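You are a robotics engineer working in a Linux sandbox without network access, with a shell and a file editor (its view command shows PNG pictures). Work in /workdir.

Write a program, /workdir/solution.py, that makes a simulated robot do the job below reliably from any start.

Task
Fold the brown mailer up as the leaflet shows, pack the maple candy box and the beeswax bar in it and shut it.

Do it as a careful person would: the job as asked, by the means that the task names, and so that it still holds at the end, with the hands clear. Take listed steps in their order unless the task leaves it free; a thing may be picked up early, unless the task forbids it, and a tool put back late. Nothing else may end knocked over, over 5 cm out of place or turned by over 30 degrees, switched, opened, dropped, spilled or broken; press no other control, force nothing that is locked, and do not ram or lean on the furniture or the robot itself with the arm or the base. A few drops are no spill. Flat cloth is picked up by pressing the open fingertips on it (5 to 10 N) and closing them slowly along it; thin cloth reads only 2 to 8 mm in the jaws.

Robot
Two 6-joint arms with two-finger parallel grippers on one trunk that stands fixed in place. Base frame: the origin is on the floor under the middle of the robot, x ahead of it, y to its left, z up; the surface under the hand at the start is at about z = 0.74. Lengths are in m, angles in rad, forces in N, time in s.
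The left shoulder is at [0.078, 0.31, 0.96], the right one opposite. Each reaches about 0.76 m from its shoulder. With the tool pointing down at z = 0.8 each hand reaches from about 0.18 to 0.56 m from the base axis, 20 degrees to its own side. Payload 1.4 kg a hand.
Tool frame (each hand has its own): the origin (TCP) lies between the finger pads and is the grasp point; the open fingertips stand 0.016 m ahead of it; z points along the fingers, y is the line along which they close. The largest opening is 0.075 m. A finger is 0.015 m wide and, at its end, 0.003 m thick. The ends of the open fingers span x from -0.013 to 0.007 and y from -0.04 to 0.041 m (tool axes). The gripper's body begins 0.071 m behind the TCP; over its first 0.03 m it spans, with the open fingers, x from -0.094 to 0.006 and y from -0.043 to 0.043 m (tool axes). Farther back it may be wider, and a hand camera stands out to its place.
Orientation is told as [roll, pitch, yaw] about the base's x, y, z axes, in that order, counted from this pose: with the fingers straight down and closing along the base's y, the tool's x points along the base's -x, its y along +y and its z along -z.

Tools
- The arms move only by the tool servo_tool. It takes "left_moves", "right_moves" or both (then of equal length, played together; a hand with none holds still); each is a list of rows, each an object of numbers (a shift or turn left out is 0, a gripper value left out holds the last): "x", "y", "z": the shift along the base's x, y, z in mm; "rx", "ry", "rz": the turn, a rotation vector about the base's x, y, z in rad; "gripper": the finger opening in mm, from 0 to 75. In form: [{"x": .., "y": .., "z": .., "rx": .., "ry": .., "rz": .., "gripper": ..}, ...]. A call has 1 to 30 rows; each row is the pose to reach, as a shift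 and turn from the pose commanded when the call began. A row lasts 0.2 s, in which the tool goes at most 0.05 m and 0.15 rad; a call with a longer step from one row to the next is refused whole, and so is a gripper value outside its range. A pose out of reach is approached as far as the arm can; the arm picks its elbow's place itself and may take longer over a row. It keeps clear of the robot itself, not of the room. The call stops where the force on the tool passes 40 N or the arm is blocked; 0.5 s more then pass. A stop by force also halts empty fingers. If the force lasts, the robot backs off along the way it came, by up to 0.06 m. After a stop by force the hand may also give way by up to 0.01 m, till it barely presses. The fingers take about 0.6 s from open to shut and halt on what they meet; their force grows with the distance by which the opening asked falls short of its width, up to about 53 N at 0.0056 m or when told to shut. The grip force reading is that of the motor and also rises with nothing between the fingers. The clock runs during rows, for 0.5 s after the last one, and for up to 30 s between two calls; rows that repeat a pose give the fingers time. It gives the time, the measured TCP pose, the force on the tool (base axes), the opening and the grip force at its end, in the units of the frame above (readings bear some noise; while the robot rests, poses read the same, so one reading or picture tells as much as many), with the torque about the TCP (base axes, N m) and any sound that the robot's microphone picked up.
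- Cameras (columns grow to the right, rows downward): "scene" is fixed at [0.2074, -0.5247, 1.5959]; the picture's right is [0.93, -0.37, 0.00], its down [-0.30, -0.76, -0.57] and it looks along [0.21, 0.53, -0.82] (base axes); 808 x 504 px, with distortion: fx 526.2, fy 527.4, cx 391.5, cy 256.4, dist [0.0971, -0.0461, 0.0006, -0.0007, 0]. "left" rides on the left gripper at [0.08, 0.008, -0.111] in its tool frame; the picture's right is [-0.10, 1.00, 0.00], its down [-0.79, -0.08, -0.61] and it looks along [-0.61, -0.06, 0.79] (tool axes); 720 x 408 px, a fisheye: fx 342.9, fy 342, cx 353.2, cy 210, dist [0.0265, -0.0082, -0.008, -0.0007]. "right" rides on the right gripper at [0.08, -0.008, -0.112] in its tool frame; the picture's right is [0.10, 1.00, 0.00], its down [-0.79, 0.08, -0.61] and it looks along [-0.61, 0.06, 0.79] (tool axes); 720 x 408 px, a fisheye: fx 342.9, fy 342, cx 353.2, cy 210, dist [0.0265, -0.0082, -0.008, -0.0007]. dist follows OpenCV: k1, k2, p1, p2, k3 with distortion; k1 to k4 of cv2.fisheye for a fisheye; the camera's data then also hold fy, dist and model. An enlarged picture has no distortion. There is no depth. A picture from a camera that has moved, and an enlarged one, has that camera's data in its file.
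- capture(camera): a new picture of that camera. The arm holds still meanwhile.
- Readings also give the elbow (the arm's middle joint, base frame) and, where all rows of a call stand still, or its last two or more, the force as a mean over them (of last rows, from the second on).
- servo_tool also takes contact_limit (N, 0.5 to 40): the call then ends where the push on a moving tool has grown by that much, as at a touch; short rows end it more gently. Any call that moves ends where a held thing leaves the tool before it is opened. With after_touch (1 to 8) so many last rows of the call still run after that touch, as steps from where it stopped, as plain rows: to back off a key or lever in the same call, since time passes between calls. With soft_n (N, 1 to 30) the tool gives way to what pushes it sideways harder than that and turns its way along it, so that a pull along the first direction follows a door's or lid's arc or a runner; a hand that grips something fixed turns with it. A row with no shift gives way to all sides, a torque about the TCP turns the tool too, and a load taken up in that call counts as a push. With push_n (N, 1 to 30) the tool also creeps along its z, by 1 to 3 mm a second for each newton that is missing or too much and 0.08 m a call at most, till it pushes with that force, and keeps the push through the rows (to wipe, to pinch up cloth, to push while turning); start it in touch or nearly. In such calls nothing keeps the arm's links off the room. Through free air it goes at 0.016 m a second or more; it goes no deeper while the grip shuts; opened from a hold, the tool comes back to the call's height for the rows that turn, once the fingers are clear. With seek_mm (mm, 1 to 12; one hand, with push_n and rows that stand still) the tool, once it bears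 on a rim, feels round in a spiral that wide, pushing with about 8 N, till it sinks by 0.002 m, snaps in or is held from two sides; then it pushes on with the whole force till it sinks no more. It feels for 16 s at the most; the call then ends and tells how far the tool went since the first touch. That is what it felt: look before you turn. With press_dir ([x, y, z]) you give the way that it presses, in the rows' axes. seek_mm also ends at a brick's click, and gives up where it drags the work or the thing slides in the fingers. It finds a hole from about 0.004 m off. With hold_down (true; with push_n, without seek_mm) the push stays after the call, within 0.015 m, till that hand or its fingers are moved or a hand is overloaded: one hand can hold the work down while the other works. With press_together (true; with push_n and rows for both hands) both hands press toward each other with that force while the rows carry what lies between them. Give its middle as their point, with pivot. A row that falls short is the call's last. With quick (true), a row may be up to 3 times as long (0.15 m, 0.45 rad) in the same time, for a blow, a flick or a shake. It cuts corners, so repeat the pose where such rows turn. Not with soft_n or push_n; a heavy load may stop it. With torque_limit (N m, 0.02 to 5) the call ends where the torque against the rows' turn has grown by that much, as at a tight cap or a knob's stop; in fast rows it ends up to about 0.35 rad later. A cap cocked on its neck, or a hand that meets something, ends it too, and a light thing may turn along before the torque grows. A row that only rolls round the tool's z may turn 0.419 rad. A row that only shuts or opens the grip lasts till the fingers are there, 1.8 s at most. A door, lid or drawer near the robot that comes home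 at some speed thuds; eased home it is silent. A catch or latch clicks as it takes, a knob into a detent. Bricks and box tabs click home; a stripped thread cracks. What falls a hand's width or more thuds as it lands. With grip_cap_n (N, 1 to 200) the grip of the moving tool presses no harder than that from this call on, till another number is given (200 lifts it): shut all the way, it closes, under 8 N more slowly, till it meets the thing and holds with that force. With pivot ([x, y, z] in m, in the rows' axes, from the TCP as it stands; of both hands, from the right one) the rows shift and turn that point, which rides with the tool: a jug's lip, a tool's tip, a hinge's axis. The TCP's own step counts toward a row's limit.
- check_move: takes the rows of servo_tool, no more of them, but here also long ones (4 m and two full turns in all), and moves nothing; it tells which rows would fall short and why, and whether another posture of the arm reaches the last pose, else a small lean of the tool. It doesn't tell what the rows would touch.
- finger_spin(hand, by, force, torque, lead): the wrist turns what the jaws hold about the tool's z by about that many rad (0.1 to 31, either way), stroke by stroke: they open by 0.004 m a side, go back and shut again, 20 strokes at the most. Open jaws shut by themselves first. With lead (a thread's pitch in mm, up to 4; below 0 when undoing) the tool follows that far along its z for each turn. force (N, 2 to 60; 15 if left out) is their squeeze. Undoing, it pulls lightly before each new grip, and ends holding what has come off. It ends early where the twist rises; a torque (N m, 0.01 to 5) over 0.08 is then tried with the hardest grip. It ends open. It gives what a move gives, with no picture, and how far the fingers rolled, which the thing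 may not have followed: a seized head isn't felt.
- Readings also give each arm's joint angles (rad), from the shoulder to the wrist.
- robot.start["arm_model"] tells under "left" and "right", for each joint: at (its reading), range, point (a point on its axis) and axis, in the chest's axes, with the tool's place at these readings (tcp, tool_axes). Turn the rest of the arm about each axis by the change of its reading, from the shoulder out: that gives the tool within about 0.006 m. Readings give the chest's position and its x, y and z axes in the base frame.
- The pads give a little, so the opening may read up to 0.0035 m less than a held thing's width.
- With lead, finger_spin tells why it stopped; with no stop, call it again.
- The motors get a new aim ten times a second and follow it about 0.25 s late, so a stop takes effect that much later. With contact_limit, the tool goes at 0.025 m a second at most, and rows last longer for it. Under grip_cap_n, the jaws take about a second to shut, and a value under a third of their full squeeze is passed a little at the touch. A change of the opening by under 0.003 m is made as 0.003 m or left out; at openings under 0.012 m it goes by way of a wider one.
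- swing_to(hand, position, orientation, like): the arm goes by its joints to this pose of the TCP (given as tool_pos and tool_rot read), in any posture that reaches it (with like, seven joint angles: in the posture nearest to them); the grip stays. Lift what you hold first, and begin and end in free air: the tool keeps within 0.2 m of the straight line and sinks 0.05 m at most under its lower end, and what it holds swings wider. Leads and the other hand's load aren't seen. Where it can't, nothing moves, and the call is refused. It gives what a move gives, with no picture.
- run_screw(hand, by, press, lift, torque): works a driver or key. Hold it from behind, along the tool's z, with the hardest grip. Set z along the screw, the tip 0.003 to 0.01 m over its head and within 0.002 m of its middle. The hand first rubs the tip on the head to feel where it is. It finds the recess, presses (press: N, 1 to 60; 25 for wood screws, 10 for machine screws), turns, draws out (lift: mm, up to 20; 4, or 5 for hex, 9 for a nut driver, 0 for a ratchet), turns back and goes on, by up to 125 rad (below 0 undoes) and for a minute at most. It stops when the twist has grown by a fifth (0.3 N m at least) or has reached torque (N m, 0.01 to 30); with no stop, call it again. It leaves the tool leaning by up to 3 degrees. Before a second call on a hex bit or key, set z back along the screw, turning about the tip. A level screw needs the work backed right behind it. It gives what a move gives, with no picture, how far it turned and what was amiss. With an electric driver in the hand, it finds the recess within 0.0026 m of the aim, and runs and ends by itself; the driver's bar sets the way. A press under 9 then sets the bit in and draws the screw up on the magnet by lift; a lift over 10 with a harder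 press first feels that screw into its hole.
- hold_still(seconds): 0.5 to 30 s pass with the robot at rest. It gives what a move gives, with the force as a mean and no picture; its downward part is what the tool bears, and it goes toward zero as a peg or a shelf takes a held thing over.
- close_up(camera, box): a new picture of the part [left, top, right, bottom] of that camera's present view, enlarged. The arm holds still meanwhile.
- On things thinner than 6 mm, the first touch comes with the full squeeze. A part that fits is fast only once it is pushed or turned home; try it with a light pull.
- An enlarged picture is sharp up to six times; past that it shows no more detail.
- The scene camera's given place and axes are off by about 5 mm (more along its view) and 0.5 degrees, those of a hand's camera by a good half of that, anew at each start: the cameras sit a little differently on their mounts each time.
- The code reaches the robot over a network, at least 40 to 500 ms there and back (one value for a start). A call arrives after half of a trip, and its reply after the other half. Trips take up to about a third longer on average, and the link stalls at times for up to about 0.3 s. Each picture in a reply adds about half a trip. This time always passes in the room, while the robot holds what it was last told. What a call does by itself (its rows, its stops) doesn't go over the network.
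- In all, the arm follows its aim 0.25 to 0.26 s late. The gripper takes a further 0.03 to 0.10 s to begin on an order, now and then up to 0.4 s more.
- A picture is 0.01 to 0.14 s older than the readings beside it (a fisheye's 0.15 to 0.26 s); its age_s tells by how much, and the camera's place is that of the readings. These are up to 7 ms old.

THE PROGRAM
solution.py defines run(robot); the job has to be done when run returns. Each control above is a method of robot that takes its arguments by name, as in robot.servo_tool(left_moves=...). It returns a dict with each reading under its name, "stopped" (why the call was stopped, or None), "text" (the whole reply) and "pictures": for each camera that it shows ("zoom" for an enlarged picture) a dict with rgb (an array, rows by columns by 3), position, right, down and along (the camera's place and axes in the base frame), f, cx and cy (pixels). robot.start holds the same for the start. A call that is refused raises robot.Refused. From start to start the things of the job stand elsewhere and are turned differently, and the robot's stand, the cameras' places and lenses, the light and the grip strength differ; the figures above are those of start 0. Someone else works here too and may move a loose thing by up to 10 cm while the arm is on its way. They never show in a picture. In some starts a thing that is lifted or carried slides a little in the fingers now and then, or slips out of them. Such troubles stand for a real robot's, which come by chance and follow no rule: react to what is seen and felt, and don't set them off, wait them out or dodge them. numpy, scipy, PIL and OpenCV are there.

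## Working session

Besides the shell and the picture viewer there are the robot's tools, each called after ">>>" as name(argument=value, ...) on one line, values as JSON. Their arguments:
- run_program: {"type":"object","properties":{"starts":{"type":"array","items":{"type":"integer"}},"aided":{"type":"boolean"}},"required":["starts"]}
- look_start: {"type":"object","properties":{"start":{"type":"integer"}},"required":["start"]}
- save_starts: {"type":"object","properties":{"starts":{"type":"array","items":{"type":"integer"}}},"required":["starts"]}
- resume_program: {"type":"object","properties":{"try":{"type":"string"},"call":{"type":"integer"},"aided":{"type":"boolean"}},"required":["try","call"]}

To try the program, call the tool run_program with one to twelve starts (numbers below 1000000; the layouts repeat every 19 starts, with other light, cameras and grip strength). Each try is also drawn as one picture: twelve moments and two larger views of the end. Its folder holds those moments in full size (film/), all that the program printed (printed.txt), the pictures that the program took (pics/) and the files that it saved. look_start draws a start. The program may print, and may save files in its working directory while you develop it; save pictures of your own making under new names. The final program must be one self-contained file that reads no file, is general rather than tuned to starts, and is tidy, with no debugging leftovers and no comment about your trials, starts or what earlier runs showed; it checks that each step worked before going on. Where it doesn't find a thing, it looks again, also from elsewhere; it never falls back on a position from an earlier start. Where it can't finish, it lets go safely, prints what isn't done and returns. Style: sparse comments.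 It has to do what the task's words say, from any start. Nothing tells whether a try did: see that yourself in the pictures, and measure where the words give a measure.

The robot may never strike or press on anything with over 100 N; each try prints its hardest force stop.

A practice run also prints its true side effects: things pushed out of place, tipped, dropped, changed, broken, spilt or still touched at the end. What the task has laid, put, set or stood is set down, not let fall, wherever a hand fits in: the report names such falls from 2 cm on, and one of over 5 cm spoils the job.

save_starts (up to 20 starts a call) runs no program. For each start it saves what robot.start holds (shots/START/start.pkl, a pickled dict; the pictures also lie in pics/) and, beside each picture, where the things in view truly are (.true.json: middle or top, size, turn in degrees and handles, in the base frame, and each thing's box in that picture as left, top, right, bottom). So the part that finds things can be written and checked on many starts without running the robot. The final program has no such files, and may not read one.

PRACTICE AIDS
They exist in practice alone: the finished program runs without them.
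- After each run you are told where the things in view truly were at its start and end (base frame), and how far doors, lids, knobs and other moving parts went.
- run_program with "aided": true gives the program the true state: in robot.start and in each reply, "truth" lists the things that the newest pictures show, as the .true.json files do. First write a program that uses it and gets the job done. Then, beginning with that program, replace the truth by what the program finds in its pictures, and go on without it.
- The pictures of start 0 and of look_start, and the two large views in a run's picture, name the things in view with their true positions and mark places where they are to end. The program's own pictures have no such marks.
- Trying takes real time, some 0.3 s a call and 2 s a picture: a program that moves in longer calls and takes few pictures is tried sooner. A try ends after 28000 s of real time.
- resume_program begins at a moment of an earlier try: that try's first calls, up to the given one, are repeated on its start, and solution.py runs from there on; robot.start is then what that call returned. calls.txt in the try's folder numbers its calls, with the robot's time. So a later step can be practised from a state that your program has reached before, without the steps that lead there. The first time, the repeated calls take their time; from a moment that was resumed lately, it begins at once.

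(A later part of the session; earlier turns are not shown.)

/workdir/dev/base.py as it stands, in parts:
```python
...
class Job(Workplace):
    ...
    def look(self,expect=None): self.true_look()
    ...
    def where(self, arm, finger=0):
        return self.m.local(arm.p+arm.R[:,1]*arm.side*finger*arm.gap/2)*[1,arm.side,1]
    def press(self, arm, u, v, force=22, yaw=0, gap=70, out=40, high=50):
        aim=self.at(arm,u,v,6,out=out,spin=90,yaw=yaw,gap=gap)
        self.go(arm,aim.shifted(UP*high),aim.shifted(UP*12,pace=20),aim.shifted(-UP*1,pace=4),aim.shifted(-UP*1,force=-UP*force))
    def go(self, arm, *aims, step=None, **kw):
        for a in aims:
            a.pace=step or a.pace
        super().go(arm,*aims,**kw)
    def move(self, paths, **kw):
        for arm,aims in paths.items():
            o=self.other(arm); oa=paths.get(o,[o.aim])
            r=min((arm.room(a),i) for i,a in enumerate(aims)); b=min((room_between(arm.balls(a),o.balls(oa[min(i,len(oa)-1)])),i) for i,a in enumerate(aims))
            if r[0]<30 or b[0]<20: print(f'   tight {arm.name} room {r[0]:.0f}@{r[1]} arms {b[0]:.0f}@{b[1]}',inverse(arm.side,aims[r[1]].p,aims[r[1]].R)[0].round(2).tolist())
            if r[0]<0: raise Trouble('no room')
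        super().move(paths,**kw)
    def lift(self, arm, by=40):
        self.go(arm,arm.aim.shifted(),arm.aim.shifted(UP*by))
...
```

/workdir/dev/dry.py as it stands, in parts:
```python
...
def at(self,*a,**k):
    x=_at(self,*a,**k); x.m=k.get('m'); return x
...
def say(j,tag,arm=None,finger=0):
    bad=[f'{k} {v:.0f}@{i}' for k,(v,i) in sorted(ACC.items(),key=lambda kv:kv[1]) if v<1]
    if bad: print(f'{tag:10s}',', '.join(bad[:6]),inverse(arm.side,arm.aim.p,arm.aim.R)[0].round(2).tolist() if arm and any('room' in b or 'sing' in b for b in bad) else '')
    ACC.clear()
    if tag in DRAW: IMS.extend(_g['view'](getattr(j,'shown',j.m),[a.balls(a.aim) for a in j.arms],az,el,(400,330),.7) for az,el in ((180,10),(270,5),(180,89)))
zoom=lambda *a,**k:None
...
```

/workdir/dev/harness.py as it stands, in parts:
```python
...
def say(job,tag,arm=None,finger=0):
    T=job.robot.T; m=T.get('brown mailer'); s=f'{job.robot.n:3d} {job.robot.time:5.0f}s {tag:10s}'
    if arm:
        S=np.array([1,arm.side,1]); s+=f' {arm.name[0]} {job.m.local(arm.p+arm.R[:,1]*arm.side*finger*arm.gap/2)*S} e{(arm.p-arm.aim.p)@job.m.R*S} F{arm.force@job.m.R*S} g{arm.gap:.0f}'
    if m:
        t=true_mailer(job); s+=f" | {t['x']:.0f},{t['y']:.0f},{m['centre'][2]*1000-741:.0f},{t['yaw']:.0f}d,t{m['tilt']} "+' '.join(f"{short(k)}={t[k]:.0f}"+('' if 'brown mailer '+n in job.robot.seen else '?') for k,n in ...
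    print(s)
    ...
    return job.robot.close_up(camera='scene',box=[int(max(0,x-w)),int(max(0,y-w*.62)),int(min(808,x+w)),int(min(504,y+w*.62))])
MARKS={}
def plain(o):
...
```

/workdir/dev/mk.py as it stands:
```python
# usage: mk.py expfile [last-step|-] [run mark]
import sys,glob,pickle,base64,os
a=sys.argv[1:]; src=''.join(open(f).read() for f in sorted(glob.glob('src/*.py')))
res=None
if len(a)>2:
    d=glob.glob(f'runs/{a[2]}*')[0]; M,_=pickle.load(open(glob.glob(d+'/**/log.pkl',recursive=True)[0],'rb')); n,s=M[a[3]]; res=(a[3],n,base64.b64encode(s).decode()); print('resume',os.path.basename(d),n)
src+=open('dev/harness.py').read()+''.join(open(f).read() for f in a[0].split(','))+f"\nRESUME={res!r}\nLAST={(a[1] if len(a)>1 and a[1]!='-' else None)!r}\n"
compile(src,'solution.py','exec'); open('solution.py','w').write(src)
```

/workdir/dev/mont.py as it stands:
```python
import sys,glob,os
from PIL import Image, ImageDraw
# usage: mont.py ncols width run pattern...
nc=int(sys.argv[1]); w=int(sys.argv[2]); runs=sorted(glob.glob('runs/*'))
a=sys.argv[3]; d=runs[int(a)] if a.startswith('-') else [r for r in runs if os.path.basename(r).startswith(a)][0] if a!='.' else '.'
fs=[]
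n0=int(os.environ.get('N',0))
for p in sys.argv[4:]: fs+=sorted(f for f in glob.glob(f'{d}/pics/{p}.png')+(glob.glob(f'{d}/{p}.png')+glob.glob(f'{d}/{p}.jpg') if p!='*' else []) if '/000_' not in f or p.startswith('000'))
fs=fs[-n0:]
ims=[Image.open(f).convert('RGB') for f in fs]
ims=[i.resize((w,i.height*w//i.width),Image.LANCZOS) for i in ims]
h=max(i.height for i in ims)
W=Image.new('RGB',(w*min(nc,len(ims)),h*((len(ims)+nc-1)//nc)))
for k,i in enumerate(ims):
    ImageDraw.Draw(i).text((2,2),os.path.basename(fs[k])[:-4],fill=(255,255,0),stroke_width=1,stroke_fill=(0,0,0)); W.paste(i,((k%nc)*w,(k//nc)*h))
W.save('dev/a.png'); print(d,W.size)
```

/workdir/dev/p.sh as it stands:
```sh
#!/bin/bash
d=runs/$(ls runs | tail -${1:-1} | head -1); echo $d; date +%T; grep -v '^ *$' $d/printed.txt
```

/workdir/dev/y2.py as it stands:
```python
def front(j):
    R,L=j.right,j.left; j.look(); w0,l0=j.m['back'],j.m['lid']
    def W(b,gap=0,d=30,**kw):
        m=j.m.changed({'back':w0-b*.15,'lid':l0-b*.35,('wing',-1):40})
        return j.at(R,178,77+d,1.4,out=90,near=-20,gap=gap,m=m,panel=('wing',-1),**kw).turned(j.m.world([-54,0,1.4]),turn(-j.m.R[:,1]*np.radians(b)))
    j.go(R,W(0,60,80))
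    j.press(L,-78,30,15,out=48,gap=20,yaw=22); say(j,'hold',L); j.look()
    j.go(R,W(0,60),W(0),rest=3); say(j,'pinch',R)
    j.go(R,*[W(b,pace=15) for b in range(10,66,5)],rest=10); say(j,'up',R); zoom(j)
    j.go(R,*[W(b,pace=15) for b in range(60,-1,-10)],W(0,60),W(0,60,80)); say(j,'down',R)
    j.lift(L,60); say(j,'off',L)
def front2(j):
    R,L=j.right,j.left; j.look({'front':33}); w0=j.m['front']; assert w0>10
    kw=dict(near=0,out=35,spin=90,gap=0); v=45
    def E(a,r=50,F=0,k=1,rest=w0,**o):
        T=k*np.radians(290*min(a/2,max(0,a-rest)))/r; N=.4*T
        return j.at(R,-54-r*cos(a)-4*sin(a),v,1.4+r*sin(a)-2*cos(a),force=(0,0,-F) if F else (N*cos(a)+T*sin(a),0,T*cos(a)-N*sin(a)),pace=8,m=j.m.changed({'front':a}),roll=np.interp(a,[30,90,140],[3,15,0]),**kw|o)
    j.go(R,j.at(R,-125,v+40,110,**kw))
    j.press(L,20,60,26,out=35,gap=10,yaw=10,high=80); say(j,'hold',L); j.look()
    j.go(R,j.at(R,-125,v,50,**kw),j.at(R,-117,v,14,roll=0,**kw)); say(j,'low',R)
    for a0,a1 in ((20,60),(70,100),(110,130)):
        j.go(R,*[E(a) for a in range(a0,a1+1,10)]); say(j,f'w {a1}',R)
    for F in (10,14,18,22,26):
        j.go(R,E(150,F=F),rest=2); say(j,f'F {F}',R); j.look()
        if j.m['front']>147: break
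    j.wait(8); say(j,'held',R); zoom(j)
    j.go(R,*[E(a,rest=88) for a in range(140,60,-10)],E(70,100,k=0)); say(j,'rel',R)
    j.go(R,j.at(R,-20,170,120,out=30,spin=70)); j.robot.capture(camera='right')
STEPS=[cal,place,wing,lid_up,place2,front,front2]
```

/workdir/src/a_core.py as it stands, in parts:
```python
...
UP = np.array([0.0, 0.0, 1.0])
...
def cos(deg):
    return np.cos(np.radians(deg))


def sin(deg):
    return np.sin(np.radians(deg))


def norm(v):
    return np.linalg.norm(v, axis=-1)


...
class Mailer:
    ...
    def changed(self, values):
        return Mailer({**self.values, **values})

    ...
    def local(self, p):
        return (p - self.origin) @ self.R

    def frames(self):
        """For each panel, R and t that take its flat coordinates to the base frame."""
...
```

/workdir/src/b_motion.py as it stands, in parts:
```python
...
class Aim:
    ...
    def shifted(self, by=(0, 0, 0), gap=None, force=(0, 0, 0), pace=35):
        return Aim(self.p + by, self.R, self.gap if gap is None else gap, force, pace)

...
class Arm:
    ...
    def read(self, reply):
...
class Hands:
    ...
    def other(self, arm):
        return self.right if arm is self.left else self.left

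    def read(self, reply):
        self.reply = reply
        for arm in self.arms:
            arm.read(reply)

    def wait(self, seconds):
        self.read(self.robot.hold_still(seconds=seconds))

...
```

```bash
cd /workdir && python3 - <<'E'
s=open('dev/y2.py').read()
s=s.replace("('wing',-1):40}","('wing',-1):35}").replace("    j.go(R,W(0,60,80))\n","    O=lambda d: j.at(R,178,77+d,1.4,out=55,near=-20,gap=60,panel=('wing',-1))\n    j.go(R,O(90))\n").replace("j.go(R,W(0,60),W(0),rest=3)","j.go(R,O(30),W(0),rest=3)").replace("W(0,60),W(0,60,80))","O(30),O(90))")
open('dev/y2.py','w').write(s)
E
python3 dev/mk.py dev/base.py,dev/x1.py,dev/y2.py - 038 place2; python3 dev/dry.py
```

```text
resume 038_start4 70
-- front
pinch      r:Rw -1@1 
down       r:Rw -1@7 
-- front2
low        r:front -1@1, r:room -1@0 [0.76, 0.37, 2.44, -0.15, 1.18, -0.63]
w 60       r:front 0@3 
w 100      r:front -0@1 
rel        r:front -0@6 
```

>>> resume_program(try="038_start4", call=70, aided=true)

```text
start 4: the program ran to its end; ended at 196 s after 23 calls; force stops 0; side effects: gift box is still touched; picture: runs/046_start4/film.png
truly, at the start (base frame, m): brown mailer middle [0.419, 0.02, 0.741], turned -72.0 degrees; maple candy box middle [0.542, 0.26, 0.749], turned -105.0 degrees; brown mailer inside top [0.423, 0.021, 0.743], turned -72.0 degrees; beeswax bar middle [0.485, -0.336, 0.748], turned 107.0 degrees; brown mailer right front ear middle [0.372, -0.109, 0.741], turned to -0.0 degrees (shut 90.0, open 0.0); brown mailer front wall middle [0.338, -0.006, 0.741], turned to 0.0 degrees (shut 90.0, open 0.0); brown mailer right outer wall middle [0.455, -0.094, 0.741], turned to -0.0 degrees (shut 90.0, open 0.0); brown mailer right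 wall top middle [0.466, -0.128, 0.741], turned to 0.0 degrees (shut 90.0, open 0.0); brown mailer right inner wall middle [0.476, -0.16, 0.741], turned to 0.0 degrees (shut 90.0, open 0.0); brown mailer left front ear middle [0.306, 0.098, 0.741], turned to -0.0 degrees (shut 90.0, open 0.0); brown mailer right back ear middle [0.532, -0.058, 0.741], turned to 0.0 degrees (shut 90.0, open 0.0); brown mailer back wall middle [0.5, 0.046, 0.741], turned to -0.0 degrees (shut 90.0, open 0.0); brown mailer left outer wall middle [0.382, 0.134, 0.741], turned to -0.0 degrees (shut 90.0, open 0.0); brown mailer left inner wall middle [0.361, 0.2, 0.741], turned to 0.0 degrees (shut 90.0, open 0.0); brown mailer left wall top middle [0.372, 0.167, 0.741], turned to 0.0 degrees (shut 90.0, open 0.0); brown mailer right lid wing middle [0.611, -0.024, 0.741], turned to 0.0 degrees (shut 90.0, open 0.0)
truly, at the end (base frame, m): brown mailer middle [0.397, 0.004, 0.741], turned -91.0 degrees; maple candy box middle [0.542, 0.26, 0.749], turned -105.0 degrees; brown mailer inside top [0.401, 0.004, 0.743], turned -91.0 degrees; beeswax bar middle [0.485, -0.336, 0.748], turned 107.0 degrees; brown mailer left outer wall middle [0.399, 0.124, 0.742], turned to 0.0 degrees (shut 90.0, open 0.0); brown mailer left back ear middle [0.469, 0.112, 0.767], turned to -7.4 degrees (shut 90.0, open 0.0); brown mailer back wall middle [0.465, 0.003, 0.77], turned to 64.6 degrees (shut 90.0, open 0.0); brown mailer left wall top middle [0.4, 0.159, 0.742], turned to 0.2 degrees (shut 90.0, open 0.0); brown mailer left front ear middle [0.335, 0.114, 0.77], turned to -1.2 degrees (shut 90.0, open 0.0); brown mailer front wall middle [0.333, 0.006, 0.771], turned to 70.4 degrees (shut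 90.0, open 0.0); brown mailer left inner wall middle [0.401, 0.193, 0.742], turned to 0.0 degrees (shut 90.0, open 0.0); brown mailer right front ear middle [0.332, -0.103, 0.77], turned to 1.5 degrees (shut 90.0, open 0.0); brown mailer left lid wing middle [0.522, 0.102, 0.83], turned to 0.1 degrees (shut 90.0, open 0.0); brown mailer right inner wall middle [0.394, -0.185, 0.742], turned to 0.0 degrees (shut 90.0, open 0.0); brown mailer right wall top middle [0.394, -0.15, 0.742], turned to 0.0 degrees (shut 90.0, open 0.0); brown mailer lid middle [0.52, 0.002, 0.83], turned to -27.1 degrees (shut 90.0, open 0.0)
truly, parts that move: brown mailer right front ear turns from 90 (shut) to 0 (open) degrees: -0 at the start, -0.9 to 2.4 on the way, 1.5 at the end; brown mailer front wall turns from 90 (shut) to 0 (open) degrees: 0 at the start, 0 to 135 on the way, 70.4 at the end; brown mailer right outer wall turns from 90 (shut) to 0 (open) degrees: -0 at the start, -0 to 1.9 on the way, 0 at the end; brown mailer right wall top turns from 90 (shut) to 0 (open) degrees: 0 at the start, 0 to 0 on the way, 0 at the end; brown mailer right inner wall turns from 90 (shut) to 0 (open) degrees: 0 at the start, 0 to 0 on the way, 0 at the end; brown mailer left front ear turns from 90 (shut) to 0 (open) degrees: -0 at the start, -1.2 to 0.3 on the way, -1.2 at the end; brown mailer right back ear turns from 90 (shut) to 0 (open) degrees: 0 at the start, -7.4 to 0 on the way, -7.4 at the end; brown mailer back wall turns from 90 (shut) to 0 (open) degrees: -0 at the start, -0 to 75 on the way, 64.6 at the end
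```

```bash
cd /workdir && dev/p.sh;  N=4 python3 dev/mont.py 2 600 -1 '*zoom*'
```

```text
runs/046_start4
10:54:38
 72   144s hold       l [-79.9  26.    6.3] e[-1.9 -4.   1.3] F[ 1.  -0.  18.2] g21 | 392,7,1,-4d,t0 back=75 lid=-27? Lbe=-7 Rbe=-7 Rw=-2
 73   146s pinch      r [ 95.4 100.4 116.4] e[-3.  -1.1 -2.6] F[ 2.7 -0.6 -1.3] g2 | 393,7,3,-4d,t3 front=3 back=71 lid=-27 Lbe=-7? Rbe=-7 Rw=35
 74   151s up         r [-54.5 103.2 209.5] e[ 1.4  1.7 -0.9] F[ 3.2 -1.2 -1.2] g2 | 358,8,51,-4d,t68 front=68 back=51 lid=-39 Lbe=-7 Rbe=-7 Rw=35
 76   156s down       r [117.3 176.7 105.2] e[ 4.2  9.7 -0.6] F[-2.3  1.1  0.9] g60 | 391,6,10,-4d,t10 front=10 back=64 lid=-5? Lbe=-7 Lo=2 Rbe=-7 Ro=2 Rw=6
 77   158s off        l [-70.4  21.4  75.7] e[ 7.6 -8.6 10.7] F[ 0.7  0.2 -0.4] g21 | 393,6,0,-4d,t0 front=22 back=64 lid=-27? Lbe=-7 Rbe=-7 Rw=6
 77   158s MARK front | 393,6,0,-4d,t0 front=22 back=64 lid=-27? Lbe=-7 Rbe=-7 Rw=6
 79   165s hold       l [14.7 61.3 -0.4] e[-5.3  1.3 -5.4] F[-0.8 -2.2 27. ] g10 | 393,6,0,-4d,t0 front=22 back=64 lid=-27 Lbe=-7 Rbe=-7 Rw=6?
 80   166s low        r [-121.4   52.1   11.4] e[-4.4  7.1 -2.6] F[-0.3  0.4  1.2] g0 | 393,6,0,-4d,t0 front=22 back=64 lid=-27 Lbe=-7 Rbe=-7? Rw=6?
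 81   169s w 60       r [-91.4  48.8  42.9] e[-9.   3.8 -0.8] F[-3.6 -0.3  2.8] g0 | 393,6,0,-4d,t0 front=58 back=64 lid=-27 Lbe=-7 Rbe=-7? Rw=6?
 82   171s w 100      r [-46.   47.9  46.7] e[ 3.2  2.9 -4.3] F[-4.7 -0.1  0.1] g0 | 393,6,0,-4d,t0 front=104 back=64 lid=-27? Lbe=-7 Rbe=-7 Rw=6?
 83   173s w 130      r [-24.4  47.3  35.8] e[ 0.5  2.3 -5.1] F[-3.5  0.8  5.3] g0 | 393,6,0,-4d,t0 front=135 back=64 lid=-27? Lbe=-7 Rbe=-7 Rw=6?
 84   175s F 10       r [-55.1  64.9   4.1] e[-42.4  19.9 -24. ] F[-2.1 -0.2  3.3] g0 | 393,6,0,-4d,t0 front=118 back=64 lid=-27? Lbe=-7 Rfe=2 Rbe=-7 Rw=6?
 85   176s F 14       r [-55.9  66.8   1.9] e[-43.2  21.8 -26.2] F[-4.  -1.2  7.3] g0 | 393,6,0,-4d,t0 front=118 back=64 lid=-27? Lbe=-7 Rfe=2 Rbe=-7 Rw=6?
 86   177s F 18       r [-55.2  66.3   2.1] e[-42.5  21.3 -26.1] F[-1.5 -1.4  9.3] g0 | 393,6,0,-4d,t0 front=118 back=64 lid=-27? Lbe=-7 Rfe=2 Rbe=-7 Rw=6?
 87   178s F 22       r [-55.3  66.8   2. ] e[-42.6  21.8 -26.2] F[-1.8 -2.8 15.4] g0 | 393,6,0,-4d,t0 front=118 back=64 lid=-27? Lbe=-7 Rfe=2 Rbe=-7 Rw=6?
 88   180s F 26       r [-55.1  67.1   1.8] e[-42.4  22.1 -26.3] F[-1.7 -2.6 19.6] g0 | 393,6,0,-4d,t0 front=119 back=64 lid=-27? Lbe=-7 Rfe=2 Rbe=-7 Rw=6?
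 89   188s held       r [-55.1  67.1   1.8] e[-42.4  22.1 -26.3] F[-1.4 -3.2 20.9] g0 | 393,6,0,-4d,t0 front=119 back=64 lid=-27? Lbe=-7 Rfe=2 Rbe=-7 Rw=6?
 91   194s rel        r [-90.7  44.4  96.9] e[ 1.2 -0.6  2.3] F[ 0.4 -0.  -0.9] g0 | 397,4,0,-1d,t0 front=70 back=65 lid=-27 Lbe=-7 Rbe=-7? Rw=6?
 93   196s MARK front2 | 397,4,0,-1d,t0 front=70 back=65 lid=-27 Lbe=-7 Rbe=-7? Rw=6?
real 98
runs/046_start4 (1200, 376)
```

View /workdir/dev/a.png

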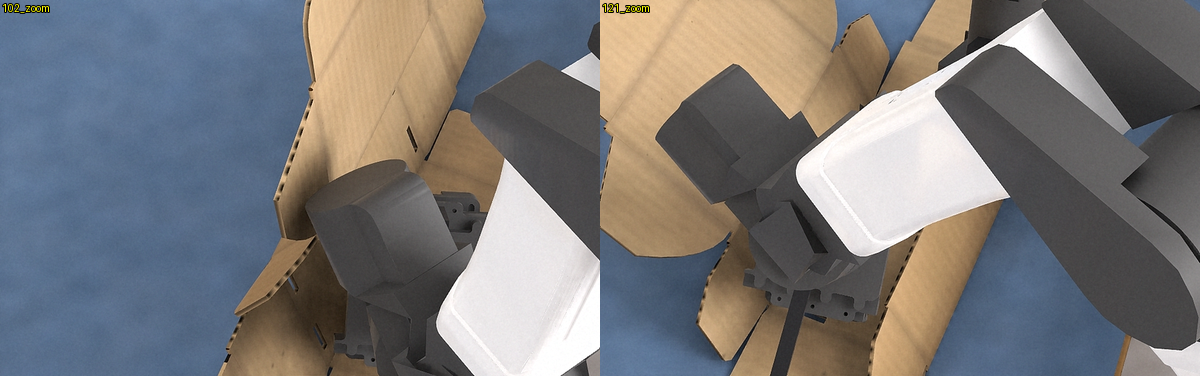

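```bash
cd /workdir && python3 - <<'E'
s=open('dev/y2.py').read()
s=s.replace("'back':w0-b*.15,'lid':l0-b*.35","'back':w0+5+min(b*.5,10),'lid':l0-b*.4")
s=s.replace("""    j.go(R,*[W(b,pace=15) for b in range(10,66,5)],rest=10); say(j,'up',R); zoom(j)
    j.go(R,*[W(b,pace=15) for b in range(60,-1,-10)],O(30),O(90)); say(j,'down',R)
    j.lift(L,60); say(j,'off',L)
""","""    j.go(R,*[W(b,pace=15) for b in range(10,56,5)],rest=15); say(j,'up',R)
    j.go(R,*[W(b,pace=15) for b in (45,35,25)]); say(j,'half',R)
    j.go(L,L.aim.shifted(),L.aim.shifted(j.m.R@[0,50,60])); say(j,'off',L)
    j.go(R,*[W(b,pace=15) for b in (15,5,0)],O(30),O(90)); say(j,'down',R)
""")
s=s.replace("T=k*np.radians(290*min(a/2,max(0,a-rest)))/r; N=.4*T","T=F or k*np.radians(290*min(a/2,max(0,a-rest)))/r; N=.15*T").replace("force=(0,0,-F) if F else (N","force=(N")
s=s.replace("""    for F in (10,14,18,22,26):
        j.go(R,E(150,F=F),rest=2)""","""    for F,a in ((9,140),(12,144),(15,147),(18,150),(21,150),(24,150)):
        j.go(R,E(a,F=F),rest=2)""").replace("say(j,'held',R); zoom(j)","say(j,'held',R)")
s=s.replace("STEPS=[cal,place,wing,lid_up,place2,front,front2]",'''
def ears(j,A):
    H=j.other(A); s=A.side
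    j.go(A,A.aim.shifted(),A.aim.shifted(UP*max(0,90-j.where(A)[2])),j.at(A,0,170,110,out=30,spin=90)); j.look({'front':75})
    j.press(H,0,140,24,out=35,gap=50,high=90); say(j,'hold',H); j.look()
    for wall,d in (('front',-1),('back',1)):
        ear=wall+' ear',s; e0=j.m[ear]; lean=90-j.m[wall]
        def E(e,r=38,z=16,rest=e0,k=1,pace=9):
            T=k*np.radians(100*max(0,min(max(13,e/2),e-rest)))/r; z+=r*sin(max(e,0))*sin(lean)
            return j.at(A,d*(54+z*sin(lean)-r*sin(e)+5*cos(e)),85+r*cos(e)+5*sin(e)+np.interp(e,[30,90,150],[0,4,0]),z,out=np.interp(e,[0,60,110,150],[50,48,48,30]),spin=90,
                roll=np.interp(e,[0,90,150],[25,5,12] if d>0 else [0,0,-12]),force=(-d*T*cos(e),-T*sin(e),0),pace=pace,m=j.m.changed({ear:max(e,e0)}))
        a=E(e0-22,k=0,pace=20); out=E(e0-15,75,k=0,pace=35)
        j.go(A,out.shifted(UP*70),out,a); say(j,'by '+wall,A)
        for a0,a1 in ((0,60),(70,110),(120,150)):
            j.go(A,*[E(e) for e in range(a0,a1+1,10)]); say(j,f'e {a1}',A)
        j.wait(6); say(j,'held',A); j.robot.capture(camera=A.name)
        b=E(70,k=0)
        j.go(A,*[E(e,rest=88) for e in range(140,60,-10)],b.shifted(j.m.R@[0,40*s,30])); say(j,'rel',A); j.look({ear:88})
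def earsR(j): ears(j,j.right)
def earsL(j): ears(j,j.left)
STEPS=[cal,place,wing,lid_up,place2,front,front2,earsR,earsL]''')
open('dev/y2.py','w').write(s)
E
python3 dev/mk.py dev/base.py,dev/x1.py,dev/y2.py - 038 place2; python3 dev/dry.py
```

```text
resume 038_start4 70
-- front
pinch      r:Rw -3@1 
up         r:room -8@9 [0.53, -0.46, 2.94, -0.6, 1.26, -0.18]
down       r:Rw -3@3 
-- front2
low        r:front -1@1, r:room -1@0 [0.76, 0.37, 2.44, -0.15, 1.18, -0.63]
w 60       r:front 0@3 
w 100      r:front -0@1 
rel        r:front -0@6 
-- earsR
by front   r:Rfe -1@2 
e 60       r:Rfe -5@3 
by back    r:Rbe -6@2 
e 60       r:Rbe -5@4 
-- earsL
by front   l:Lfe -2@2 
e 60       l:Lfe -5@3 
by back    l:Lbe -6@2 
e 60       l:Lbe -5@4 
```

>>> resume_program(try="038_start4", call=70, aided=true)

```text
start 4: the program ran to its end; ended at 283 s after 55 calls; force stops 0; side effects: gift box right side is still touched; picture: runs/047_start4/film.png
truly, at the start (base frame, m): brown mailer middle [0.419, 0.02, 0.741], turned -72.0 degrees; maple candy box middle [0.542, 0.26, 0.749], turned -105.0 degrees; brown mailer inside top [0.423, 0.021, 0.743], turned -72.0 degrees; beeswax bar middle [0.485, -0.336, 0.748], turned 107.0 degrees; brown mailer right front ear middle [0.372, -0.109, 0.741], turned to -0.0 degrees (shut 90.0, open 0.0); brown mailer front wall middle [0.338, -0.006, 0.741], turned to 0.0 degrees (shut 90.0, open 0.0); brown mailer right outer wall middle [0.455, -0.094, 0.741], turned to -0.0 degrees (shut 90.0, open 0.0); brown mailer right wall top middle [0.466, -0.128, 0.741], turned to 0.0 degrees (shut 90.0, open 0.0); brown mailer right inner wall middle [0.476, -0.16, 0.741], turned to 0.0 degrees (shut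 90.0, open 0.0); brown mailer left front ear middle [0.306, 0.098, 0.741], turned to -0.0 degrees (shut 90.0, open 0.0); brown mailer right back ear middle [0.532, -0.058, 0.741], turned to 0.0 degrees (shut 90.0, open 0.0); brown mailer back wall middle [0.5, 0.046, 0.741], turned to -0.0 degrees (shut 90.0, open 0.0); brown mailer left outer wall middle [0.382, 0.134, 0.741], turned to -0.0 degrees (shut 90.0, open 0.0); brown mailer left inner wall middle [0.361, 0.2, 0.741], turned to 0.0 degrees (shut 90.0, open 0.0); brown mailer left wall top middle [0.372, 0.167, 0.741], turned to 0.0 degrees (shut 90.0, open 0.0); brown mailer right lid wing middle [0.611, -0.024, 0.741], turned to 0.0 degrees (shut 90.0, open 0.0)
truly, at the end (base frame, m): brown mailer middle [0.409, 0.056, 0.742], turned -99.0 degrees; maple candy box middle [0.545, 0.277, 0.749], turned -118.0 degrees; brown mailer inside top [0.413, 0.055, 0.743], turned -99.0 degrees; brown mailer right wall top middle [0.385, -0.097, 0.742], turned to 1.2 degrees (shut 90.0, open 0.0); brown mailer right outer wall middle [0.39, -0.063, 0.741], turned to -0.1 degrees (shut 90.0, open 0.0); brown mailer right inner wall middle [0.379, -0.131, 0.743], turned to 1.2 degrees (shut 90.0, open 0.0); brown mailer right front ear middle [0.335, -0.042, 0.772], turned to 12.5 degrees (shut 90.0, open 0.0); brown mailer left wall top middle [0.434, 0.209, 0.742], turned to 0.7 degrees (shut 90.0, open 0.0); brown mailer left inner wall middle [0.439, 0.242, 0.742], turned to 0.6 degrees (shut 90.0, open 0.0); brown mailer left back ear middle [0.47, 0.127, 0.779], turned to 101.5 degrees (shut 90.0, open 0.0); brown mailer right back ear middle [0.444, -0.033, 0.779], turned to 95.7 degrees (shut 90.0, open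 0.0); brown mailer left outer wall middle [0.428, 0.174, 0.742], turned to -0.0 degrees (shut 90.0, open 0.0); brown mailer left lid wing middle [0.553, 0.134, 0.825], turned to 0.1 degrees (shut 90.0, open 0.0); brown mailer left front ear middle [0.382, 0.141, 0.777], turned to 102.0 degrees (shut 90.0, open 0.0); brown mailer right lid wing middle [0.519, -0.063, 0.828], turned to 9.3 degrees (shut 90.0, open 0.0); brown mailer front wall middle [0.347, 0.066, 0.771], turned to 73.6 degrees (shut 90.0, open 0.0)
truly, parts that move: brown mailer right front ear turns from 90 (shut) to 0 (open) degrees: -0 at the start, -17.2 to 30.5 on the way, 12.5 at the end; brown mailer front wall turns from 90 (shut) to 0 (open) degrees: 0 at the start, 0 to 142.6 on the way, 73.6 at the end; brown mailer right outer wall turns from 90 (shut) to 0 (open) degrees: -0 at the start, -8.5 to 1.2 on the way, -0.1 at the end; brown mailer right wall top turns from 90 (shut) to 0 (open) degrees: 0 at the start, 0 to 5.5 on the way, 1.2 at the end; brown mailer right inner wall turns from 90 (shut) to 0 (open) degrees: 0 at the start, 0 to 1.3 on the way, 1.2 at the end; brown mailer left front ear turns from 90 (shut) to 0 (open) degrees: -0 at the start, -17.2 to 172 on the way, 102 at the end; brown mailer right back ear turns from 90 (shut) to 0 (open) degrees: 0 at the start, -14.9 to 162.6 on the way, 95.7 at the end; brown mailer back wall turns from 90 (shut) to 0 (open) degrees: -0 at the start, -0 to 78.5 on the way, 58.9 at the end
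```

```bash
cd /workdir && dev/p.sh | sed 's/ lid=[-0-9?]*//; s/ Rw=[-0-9?]*//';  N=4 python3 dev/mont.py 2 600 -1 '*'
```

```text
runs/047_start4
10:59:40
 72   144s hold       l [-79.9  26.    6.3] e[-1.9 -4.   1.3] F[ 1.  -0.  18.2] g21 | 392,7,1,-4d,t0 back=75 Lbe=-7 Rbe=-7
 73   146s pinch      r [ 81.8 102.6 117.9] e[-6.2  1.  -4.6] F[ 2.3 -0.4 -1.5] g2 | 393,7,4,-4d,t4 front=4 back=74 Lbe=-7? Rbe=-7
   tight right room 22@9 arms 132@9 [0.53, -0.46, 2.94, -0.6, 1.26, -0.18]
 74   153s up         r [-62.7 109.5 180.2] e[ 4.4  7.9 -4.7] F[ 2.   2.  -1.5] g2 | 364,1,44,-8d,t52 front=52 back=75 Lbe=-7 Lo=2 Rbe=-7
 75   154s half       r [ 14.7 107.6 160.5] e[ 1.5  6.1 -6.9] F[-1.4  0.3 -1.1] g2 | 384,4,26,-5d,t27 front=27 back=75 Lbe=-7? Lo=3 Rbe=-7
 76   156s off        l [-70.7  76.7  70.9] e[ 7.3 -3.3  5.9] F[ 0.4 -0.3 -1.2] g21 | 390,8,27,-16d,t22 front=26 back=78 Lbe=-7 Rbe=-7
 77   160s down       r [116.5 172.1 102.8] e[ 3.4  5.1 -2.9] F[-2.5  0.6  0.3] g60 | 416,17,0,-13d,t0 front=26 back=77? Lbe=-7? Rbe=-7
 77   160s MARK front | 416,17,0,-13d,t0 front=26 back=77? Lbe=-7? Rbe=-7
 79   166s hold       l [15.2 59.7 -1.1] e[-4.8 -0.3 -6.1] F[-0.1 -0.6 27.1] g10 | 416,17,0,-13d,t0 front=26 back=77 Lbe=-7 Rbe=-7
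 80   168s low        r [-118.8   50.4   12. ] e[-1.8  5.4 -2. ] F[-0.7 -0.9  1.4] g0 | 416,17,0,-13d,t0 front=26 back=77 Lbe=-7 Rbe=-7?
 81   171s w 60       r [-90.5  48.4  39.9] e[-8.   3.4 -3.8] F[-3.8 -0.4 -1.9] g0 | 416,17,0,-13d,t0 front=60 back=77 Lbe=-7 Rbe=-7?
 82   173s w 100      r [-45.4  48.   48.7] e[ 3.9  3.  -2.3] F[-4.7  1.  -0.1] g0 | 416,17,0,-13d,t0 front=105 back=77 Lbe=-7 Rbe=-7
 83   175s w 130      r [-21.2  48.7  37.9] e[ 3.8  3.7 -3.1] F[-4.   2.1  5.2] g0 | 416,17,0,-13d,t0 front=136 back=77 Lfe=-2 Lbe=-7 Rfe=-2 Rbe=-7
 84   176s F 9        r [-18.7  48.3  35.4] e[-0.4  3.3  0.3] F[-7.8  2.3 10.9] g0 | 416,17,0,-13d,t0 front=140 back=77 Lfe=-10 Lbe=-7 Rfe=-10 Rbe=-7
 85   178s F 12       r [-19.   48.2  34.8] e[-3.1  3.2  2.4] F[-8.9  3.4 16.8] g0 | 416,17,0,-13d,t0 front=140 back=77 Lfe=-10 Lbe=-7 Rfe=-10 Rbe=-7
 86   179s F 15       r [-20.5  46.9  32.7] e[-6.2  1.9  2.4] F[-9.7  2.4 17.9] g0 | 416,17,0,-13d,t0 front=140 back=77 Lfe=-11 Lbe=-7 Rfe=-11 Rbe=-7
 87   180s F 18       r [-21.5  46.   31.1] e[-8.8  1.   3. ] F[-9.2  3.8 22.8] g0 | 416,17,0,-13d,t0 front=141 back=77 Lfe=-12 Lbe=-7 Rfe=-12 Rbe=-7
 88   181s F 21       r [-20.7  46.1  30.5] e[-8.   1.1  2.4] F[-11.4   4.2  25.1] g0 | 416,17,0,-13d,t0 front=142 back=77 Lfe=-14 Lbe=-7 Rfe=-14 Rbe=-7
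 89   183s F 24       r [-20.2  46.2  29.8] e[-7.5  1.2  1.7] F[-12.    1.9  27.8] g0 | 416,17,0,-13d,t0 front=142 back=77 Lfe=-15 Lbe=-7 Rfe=-15 Rbe=-7
 90   191s held       r [-19.9  46.1  29.7] e[-7.2  1.1  1.6] F[-11.1   1.5  26.9] g0 | 416,17,0,-13d,t0 front=143 back=77 Lfe=-17 Lbe=-7 Rfe=-17 Rbe=-7
 91   197s rel        r [-91.   46.6  95.9] e[0.9 1.6 1.2] F[ 1.4  0.2 -1.2] g0 | 416,17,0,-13d,t0 front=85 back=77 Lfe=-6 Lbe=-7 Rfe=-6 Rbe=-7?
 93   199s MARK front2 | 416,17,0,-13d,t0 front=85 back=77 Lfe=-6 Lbe=-7 Rfe=-6 Rbe=-7?
 95   206s hold       l [ -2.4 142.5   3.5] e[-2.4  2.5 -1.5] F[ 2.1 -0.  26.7] g50 | 406,56,1,-11d,t0 front=84 back=75 Lfe=-6 Lbe=-7 Rfe=-6? Rbe=-7
 96   208s by front   r [-79.8 118.6  16.4] e[-1.9  2.5  0.4] F[ 0.   1.1 -0.2] g0 | 406,56,1,-11d,t0 front=84 back=75 Lfe=-6 Lbe=-7 Rfe=-6 Rbe=-7?
 97   211s e 60       r [-39.9 116.5  13.9] e[-14.4   6.1  -5.2] F[-4.1  4.   1.6] g0 | 406,56,1,-11d,t0 front=96? back=75 Lfe=-6 Lbe=-7 Rfe=28 Rbe=-7
 98   212s e 110      r [-47.6  99.7  11.6] e[-29.1  20.4  -7.8] F[-5.3 10.5  6.2] g0 | 407,56,4,-10d,t2 front=107 back=76? Lfe=-6 Lbe=-7 Lo=2 Rfe=30 Rbe=-7 Ro=-8 Rt=6
 99   214s e 150      r [-52.5  42.3  24.3] e[-20.1 -12.3   6.4] F[-1.6  0.   2.1] g0 | 407,57,2,-10d,t1 front=118 back=75 Lfe=-6 Lbe=-7 Rfe=10 Rbe=-7 Ro=-4 Rt=2
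100   220s held       r [-56.2  45.5  23. ] e[-23.8  -9.1   5.1] F[-1.8  1.5  0.7] g0 | 407,57,2,-10d,t1 front=116 back=75 Lfe=-6 Lbe=-7 Rfe=9 Rbe=-7 Ro=-3 Rt=2
102   223s rel        r [-18.5 144.8  54.5] e[ 3.4 -0.6  5.1] F[ 0.9 -1.1 -0.5] g0 | 409,55,1,-9d,t0 front=86? back=75 Lfe=-6 Lbe=-7 Rfe=12 Rbe=-7
103   226s by back    r [ 86.9 132.4   8.3] e[ 5.9 16.7 -7.7] F[-0.8  4.5  2.2] g0 | 409,56,0,-9d,t0 front=85? back=76 Lfe=-6 Lbe=-7 Rfe=12? Rbe=-15
104   228s e 60       r [ 26.8 111.4  23.2] e[-3.   1.  -1.1] F[ 0.1  1.2 -1.8] g0 | 409,56,1,-9d,t0 front=85? back=74? Lfe=-6 Lbe=-7 Rfe=12 Rbe=60
105   230s e 110      r [24.9 72.7 30.6] e[ 2.  -6.7  5.5] F[-1.3  2.5  1.2] g0 | 409,56,1,-9d,t0 front=85? back=73 Lfe=-6 Lbe=-7 Rfe=12 Rbe=114
106   231s e 150      r [57.8 35.1 41.6] e[ 21.8 -19.5  20.8] F[-2.   0.9  2.1] g0 | 409,56,1,-9d,t0 front=85 back=58 Lfe=-6 Lbe=-7 Rfe=12 Rbe=163
107   238s held       r [58.7 38.8 40.6] e[ 22.7 -15.8  19.7] F[-2.5  1.   1.2] g0 | 409,56,0,-9d,t0 front=85 back=58 Lfe=-6 Lbe=-7 Rfe=12 Rbe=162
109   240s rel        r [ 31.1 142.3  58.6] e[ 4.7 -3.1  3.5] F[ 0.6 -0.7 -0.6] g0 | 409,56,1,-9d,t0 front=85? back=60 Lfe=-6 Lbe=-7 Rfe=12 Rbe=96
109   240s MARK earsR | 409,56,1,-9d,t0 front=85? back=60 Lfe=-6 Lbe=-7 Rfe=12 Rbe=96
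111   248s hold       r [ -4.8 144.7  -0.4] e[-4.8  4.7 -5.4] F[-2.4  0.6 27.6] g50 | 409,56,1,-9d,t0 front=85? back=59? Lfe=-6 Lbe=-7 Rfe=12 Rbe=96
   tight left room 20@1 arms 218@2 [0.09, 0.62, 2.09, 0.72, 2.41, 1.95]
112   250s by front   l [-83.4 115.9  13.1] e[-5.7 -0.2 -2.9] F[ 1.9  1.1 -1.2] g0 | 409,56,1,-9d,t0 front=85 back=59? Lfe=-6 Lbe=-7 Rfe=12 Rbe=96
113   252s e 60       l [-31.3 110.9  17.2] e[-6.1  0.6 -1.6] F[-2.9  1.7  0.7] g0 | 409,56,2,-9d,t1 front=95 back=60? Lfe=47 Lbe=-7 Lo=-2 Rfe=12 Rbe=96
114   254s e 110      l [-23.2  76.3  21.2] e[-5.  -3.1  2.2] F[-0.8  1.1  1. ] g0 | 409,56,1,-9d,t0 front=81 back=60 Lfe=112 Lbe=-7 Rfe=12 Rbe=96
115   256s e 150      l [-49.   44.3  19.7] e[-16.8 -10.3   2.1] F[-1.5  0.5  0.4] g0 | 409,56,1,-9d,t0 front=75 back=60 Lfe=172 Lbe=-7 Rfe=12 Rbe=96
116   262s held       l [-49.8  45.9  19.6] e[-17.7  -8.7   2. ] F[-1.3 -0.   0.3] g0 | 409,56,1,-9d,t0 front=74 back=60 Lfe=172 Lbe=-7 Rfe=12 Rbe=96
118   265s rel        l [-16.6 144.5  48.3] e[ 5.  -0.8 -0.7] F[-0.1 -0.3 -1.2] g0 | 409,56,1,-9d,t0 front=73? back=59? Lfe=102 Lbe=-7 Rfe=12 Rbe=96
119   268s by back    l [ 87.8 133.   11.8] e[ 2.7 17.4 -4.2] F[ 2.   4.6 -1.6] g0 | 409,56,2,-9d,t1 front=74? back=61 Lfe=102 Lbe=-17 Rfe=12 Rbe=96
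120   270s e 60       l [ 32.  112.9  30.9] e[-8.3  2.5 -1.8] F[-0.9  1.3 -0.2] g0 | 409,56,1,-9d,t0 front=73? back=63 Lfe=102 Lbe=59 Rfe=12 Rbe=96
121   272s e 110      l [31.6 78.2 32. ] e[-2.3 -1.2 -2.2] F[ 1.9  2.5 -0.2] g0 | 409,56,1,-9d,t0 front=73? back=64 Lfe=102 Lbe=109 Rfe=12 Rbe=96
122   274s e 150      l [59.2 39.7 34.9] e[ 15.5 -14.9   9.3] F[ 0.2 -0.1 -0.3] g0 | 409,56,1,-9d,t0 front=73? back=60 Lfe=102 Lbe=170 Rfe=12 Rbe=96
123   280s held       l [62.5 42.4 35. ] e[ 18.8 -12.2   9.4] F[ 0.8 -0.9 -0.6] g0 | 409,56,1,-9d,t0 front=73? back=59 Lfe=102 Lbe=172 Rfe=12 Rbe=96
125   283s rel        l [ 41.4 148.6  60.1] e[ 4.1  3.2 -4. ] F[ 0.1  0.1 -0.5] g0 | 409,56,1,-9d,t0 front=73? back=59? Lfe=102 Lbe=102 Rfe=12 Rbe=96
125   283s MARK earsL | 409,56,1,-9d,t0 front=73? back=59? Lfe=102 Lbe=102 Rfe=12 Rbe=96
real 218
runs/047_start4 (1200, 680)
```

View /workdir/dev/a.png

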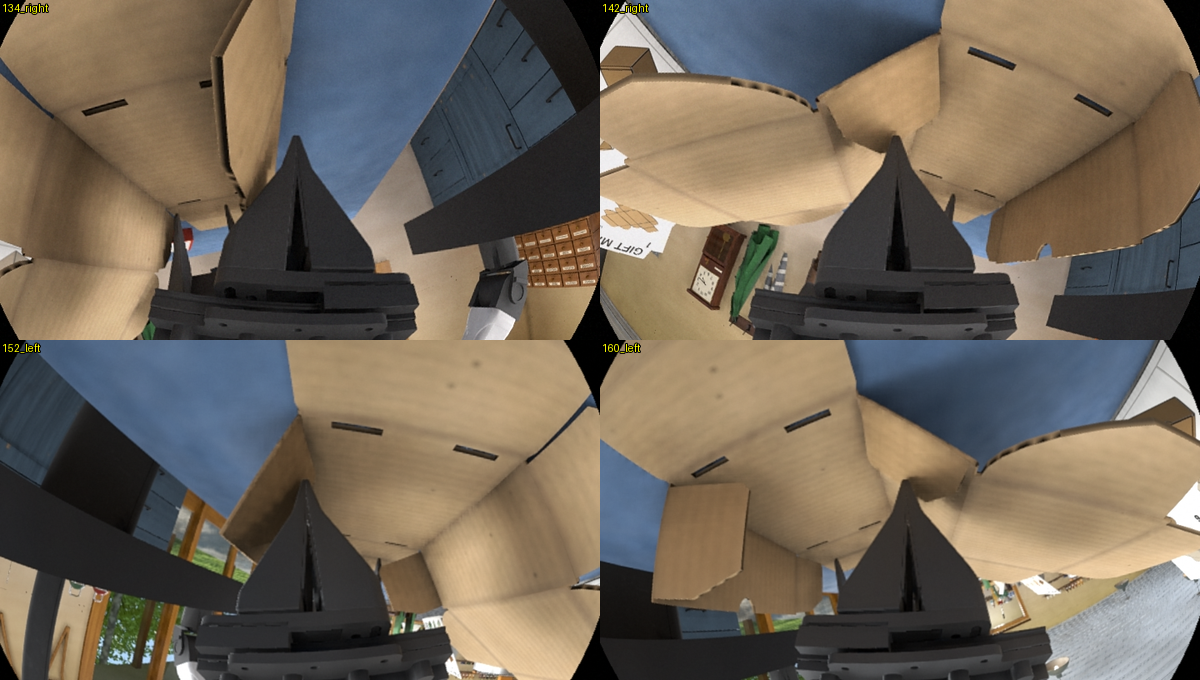

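```bash
cd /workdir && cat > dev/y3.py <<'E'
def roll(j,A):
    H=j.other(A); s=A.side; u=-12
    j.go(A,A.aim.shifted(),j.at(A,u,230,70,out=50)); j.lift(H,110); j.look()
    G=lambda z,gap,du=0,**k: j.at(H,-54+du,50,z,out=22,spin=90,gap=gap,**k)
    du=-50*cos(j.m['front'])
    j.go(H,G(100,40,du),G(40,30,du,pace=15),G(40,0,du),rest=3); say(j,'pinch',H)
    j.go(H,G(40,0,du),G(70,0,du,pace=10)); say(j,'lifted',H)
    j.go(A,j.at(A,u,245,8,out=55),j.at(A,u,198,7,out=55,pace=15)); say(j,'under',A)
    def S(o,f,gap=None,out=None,zo=None,r=40,near=0,pace=10,force=(0,0,0)):
        m=j.m.changed({('outer',s):o,('top',s):f/2,('inner',s):f/2}); F=m.frames()
        P=lambda name,v:j.m.local(F[name,s][0]@[u,s*v,0]+F[name,s][1])*[1,s,1]
        p=P('inner',158.2+r)
        if zo is not None:
            d=P('outer',88.3+zo)-p; gap,out=norm(d),np.degrees(np.arctan2(-d[2],d[1]))
        return j.at(A,*p,out=out,near=near,gap=gap,finger=-1,m=m,pace=pace,force=force)
    j.move({A:[S(15,10,0,55)],H:[G(40,0,-1,pace=10)]}); j.go(H,G(40,0,-1,force=(0,0,-6))); say(j,'set',H); j.look()
    j.go(A,S(30,25,10,55,force=(0,-.7,.4)),S(45,45,35,55,near=5,force=(0,-1,0)),S(60,70,58,50,near=10,force=(0,-1.2,-.5))); say(j,'60',A,-1)
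    j.go(A,S(75,90,zo=41,near=15,force=(0,-1.5,-1)),S(88,100,zo=37,near=20,force=(0,-2,-1.5)),rest=2); say(j,'88',A,-1); j.robot.capture(camera=A.name)
    j.go(A,S(90,118,zo=35,near=20,force=(0,-1.5,-1.5),pace=5),S(90,135,zo=32,near=20,force=(0,-1.5,-1.5),pace=5),rest=2); say(j,'135',A,-1); j.robot.capture(camera=A.name)
    j.go(A,S(90,158,zo=27,near=20,force=(0,-1,-1),pace=4),S(90,178,zo=23,near=20,pace=4),rest=4); say(j,'178',A,-1); j.robot.capture(camera=A.name)
    j.go(A,A.aim.shifted(gap=6),rest=4); say(j,'squeezed',A,-1); j.robot.capture(camera=H.name)
    j.go(A,A.aim.shifted(gap=25),rest=4); say(j,'eased',A,-1)
    j.go(A,A.aim.shifted(gap=9),rest=4); say(j,'again',A,-1)
def rollL(j): roll(j,j.left)
STEPS+=[rollL]
E
sed -i "s/for k,n in TN.items() if abs(t\[k\])>1.5)/for k,n in TN.items() if abs(t[k]-LASTSAID.get(k,0))>1.4 or ('MARK' in tag and abs(t[k])>1.5)); LASTSAID.update({k:t[k] for k in TN if abs(t[k]-LASTSAID.get(k,0))>1.4})/; s/^MARKS={}/MARKS={}; LASTSAID={}/" dev/harness.py
python3 dev/mk.py dev/base.py,dev/x1.py,dev/y2.py,dev/y3.py - 047 earsL; python3 dev/dry.py
```

```text
resume 047_start4 125
-- rollL
pinch      r:front -5@2, l:room -3@1 [0.81, 0.58, 1.85, 0.39, 1.36, -0.56]
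lifted     r:front -5@0 
under      l:room -14@0 [0.2, 1.22, 1.16, 1.24, 2.44, 0.59]
set        l:Li -2@0 
60         l:Li 1@0 
178        l:Lfe -6@1, l:Li 0@1, l:Lo 0@1, l:Lt 0@1 
squeezed   l:Lfe -8@0 
again      l:Lfe -7@0 
```

>>> resume_program(try="047_start4", call=125, aided=true)

```text
start 4: the program ran to its end; ended at 307 s after 11 calls; force stops 0; side effects: gift box front is still touched; gift box left side is still touched; gift box left inner is still touched; picture: runs/048_start4/film.png
truly, at the start (base frame, m): brown mailer middle [0.419, 0.02, 0.741], turned -72.0 degrees; maple candy box middle [0.542, 0.26, 0.749], turned -105.0 degrees; brown mailer inside top [0.423, 0.021, 0.743], turned -72.0 degrees; beeswax bar middle [0.485, -0.336, 0.748], turned 107.0 degrees; brown mailer right front ear middle [0.372, -0.109, 0.741], turned to -0.0 degrees (shut 90.0, open 0.0); brown mailer front wall middle [0.338, -0.006, 0.741], turned to 0.0 degrees (shut 90.0, open 0.0); brown mailer right outer wall middle [0.455, -0.094, 0.741], turned to -0.0 degrees (shut 90.0, open 0.0); brown mailer right wall top middle [0.466, -0.128, 0.741], turned to 0.0 degrees (shut 90.0, open 0.0); brown mailer right inner wall middle [0.476, -0.16, 0.741], turned to 0.0 degrees (shut 90.0, open 0.0); brown mailer left front ear middle [0.306, 0.098, 0.741], turned to -0.0 degrees (shut 90.0, open 0.0); brown mailer right back ear middle [0.532, -0.058, 0.741], turned to 0.0 degrees (shut 90.0, open 0.0); brown mailer back wall middle [0.5, 0.046, 0.741], turned to -0.0 degrees (shut 90.0, open 0.0); brown mailer left outer wall middle [0.382, 0.134, 0.741], turned to -0.0 degrees (shut 90.0, open 0.0); brown mailer left inner wall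 middle [0.361, 0.2, 0.741], turned to 0.0 degrees (shut 90.0, open 0.0); brown mailer left wall top middle [0.372, 0.167, 0.741], turned to 0.0 degrees (shut 90.0, open 0.0); brown mailer right lid wing middle [0.611, -0.024, 0.741], turned to 0.0 degrees (shut 90.0, open 0.0)
truly, at the end (base frame, m): brown mailer middle [0.401, 0.051, 0.741], turned -99.0 degrees; maple candy box middle [0.545, 0.277, 0.749], turned -118.0 degrees; brown mailer inside top [0.405, 0.05, 0.743], turned -99.0 degrees; beeswax bar middle [0.485, -0.336, 0.748], turned 107.0 degrees; brown mailer left wall top middle [0.414, 0.134, 0.807], turned to 54.4 degrees (shut 90.0, open 0.0); brown mailer left inner wall middle [0.41, 0.11, 0.787], turned to 79.1 degrees (shut 90.0, open 0.0); brown mailer left front ear middle [0.383, 0.133, 0.771], turned to 104.2 degrees (shut 90.0, open 0.0); brown mailer left outer wall middle [0.414, 0.137, 0.773], turned to 90.8 degrees (shut 90.0, open 0.0); brown mailer right front ear middle [0.336, -0.049, 0.771], turned to 12.4 degrees (shut 90.0, open 0.0); brown mailer front wall middle [0.348, 0.059, 0.773], turned to 91.4 degrees (shut 90.0, open 0.0); brown mailer left back ear middle [0.458, 0.125, 0.779], turned to 94.9 degrees (shut 90.0, open 0.0); brown mailer right outer wall middle [0.382, -0.068, 0.742], turned to 0.6 degrees (shut 90.0, open 0.0); brown mailer right back ear middle [0.433, -0.038, 0.779], turned to 95.6 degrees (shut 90.0, open 0.0); brown mailer back wall middle [0.468, 0.04, 0.77], turned to 64.2 degrees (shut 90.0, open 0.0); brown mailer right wall top middle [0.377, -0.102, 0.742], turned to 1.1 degrees (shut 90.0, open 0.0); brown mailer left lid wing middle [0.538, 0.131, 0.831], turned to 0.1 degrees (shut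 90.0, open 0.0)
truly, parts that move: brown mailer right front ear turns from 90 (shut) to 0 (open) degrees: -0 at the start, -17.2 to 30.5 on the way, 12.4 at the end; brown mailer front wall turns from 90 (shut) to 0 (open) degrees: 0 at the start, 0 to 142.6 on the way, 91.4 at the end; brown mailer right outer wall turns from 90 (shut) to 0 (open) degrees: -0 at the start, -8.5 to 1.2 on the way, 0.6 at the end; brown mailer right wall top turns from 90 (shut) to 0 (open) degrees: 0 at the start, 0 to 5.5 on the way, 1.1 at the end; brown mailer right inner wall turns from 90 (shut) to 0 (open) degrees: 0 at the start, 0 to 1.3 on the way, 1.1 at the end; brown mailer left front ear turns from 90 (shut) to 0 (open) degrees: -0 at the start, -17.2 to 172 on the way, 104.2 at the end; brown mailer right back ear turns from 90 (shut) to 0 (open) degrees: 0 at the start, -14.9 to 162.6 on the way, 95.6 at the end; brown mailer back wall turns from 90 (shut) to 0 (open) degrees: -0 at the start, -0 to 78.5 on the way, 64.2 at the end
```

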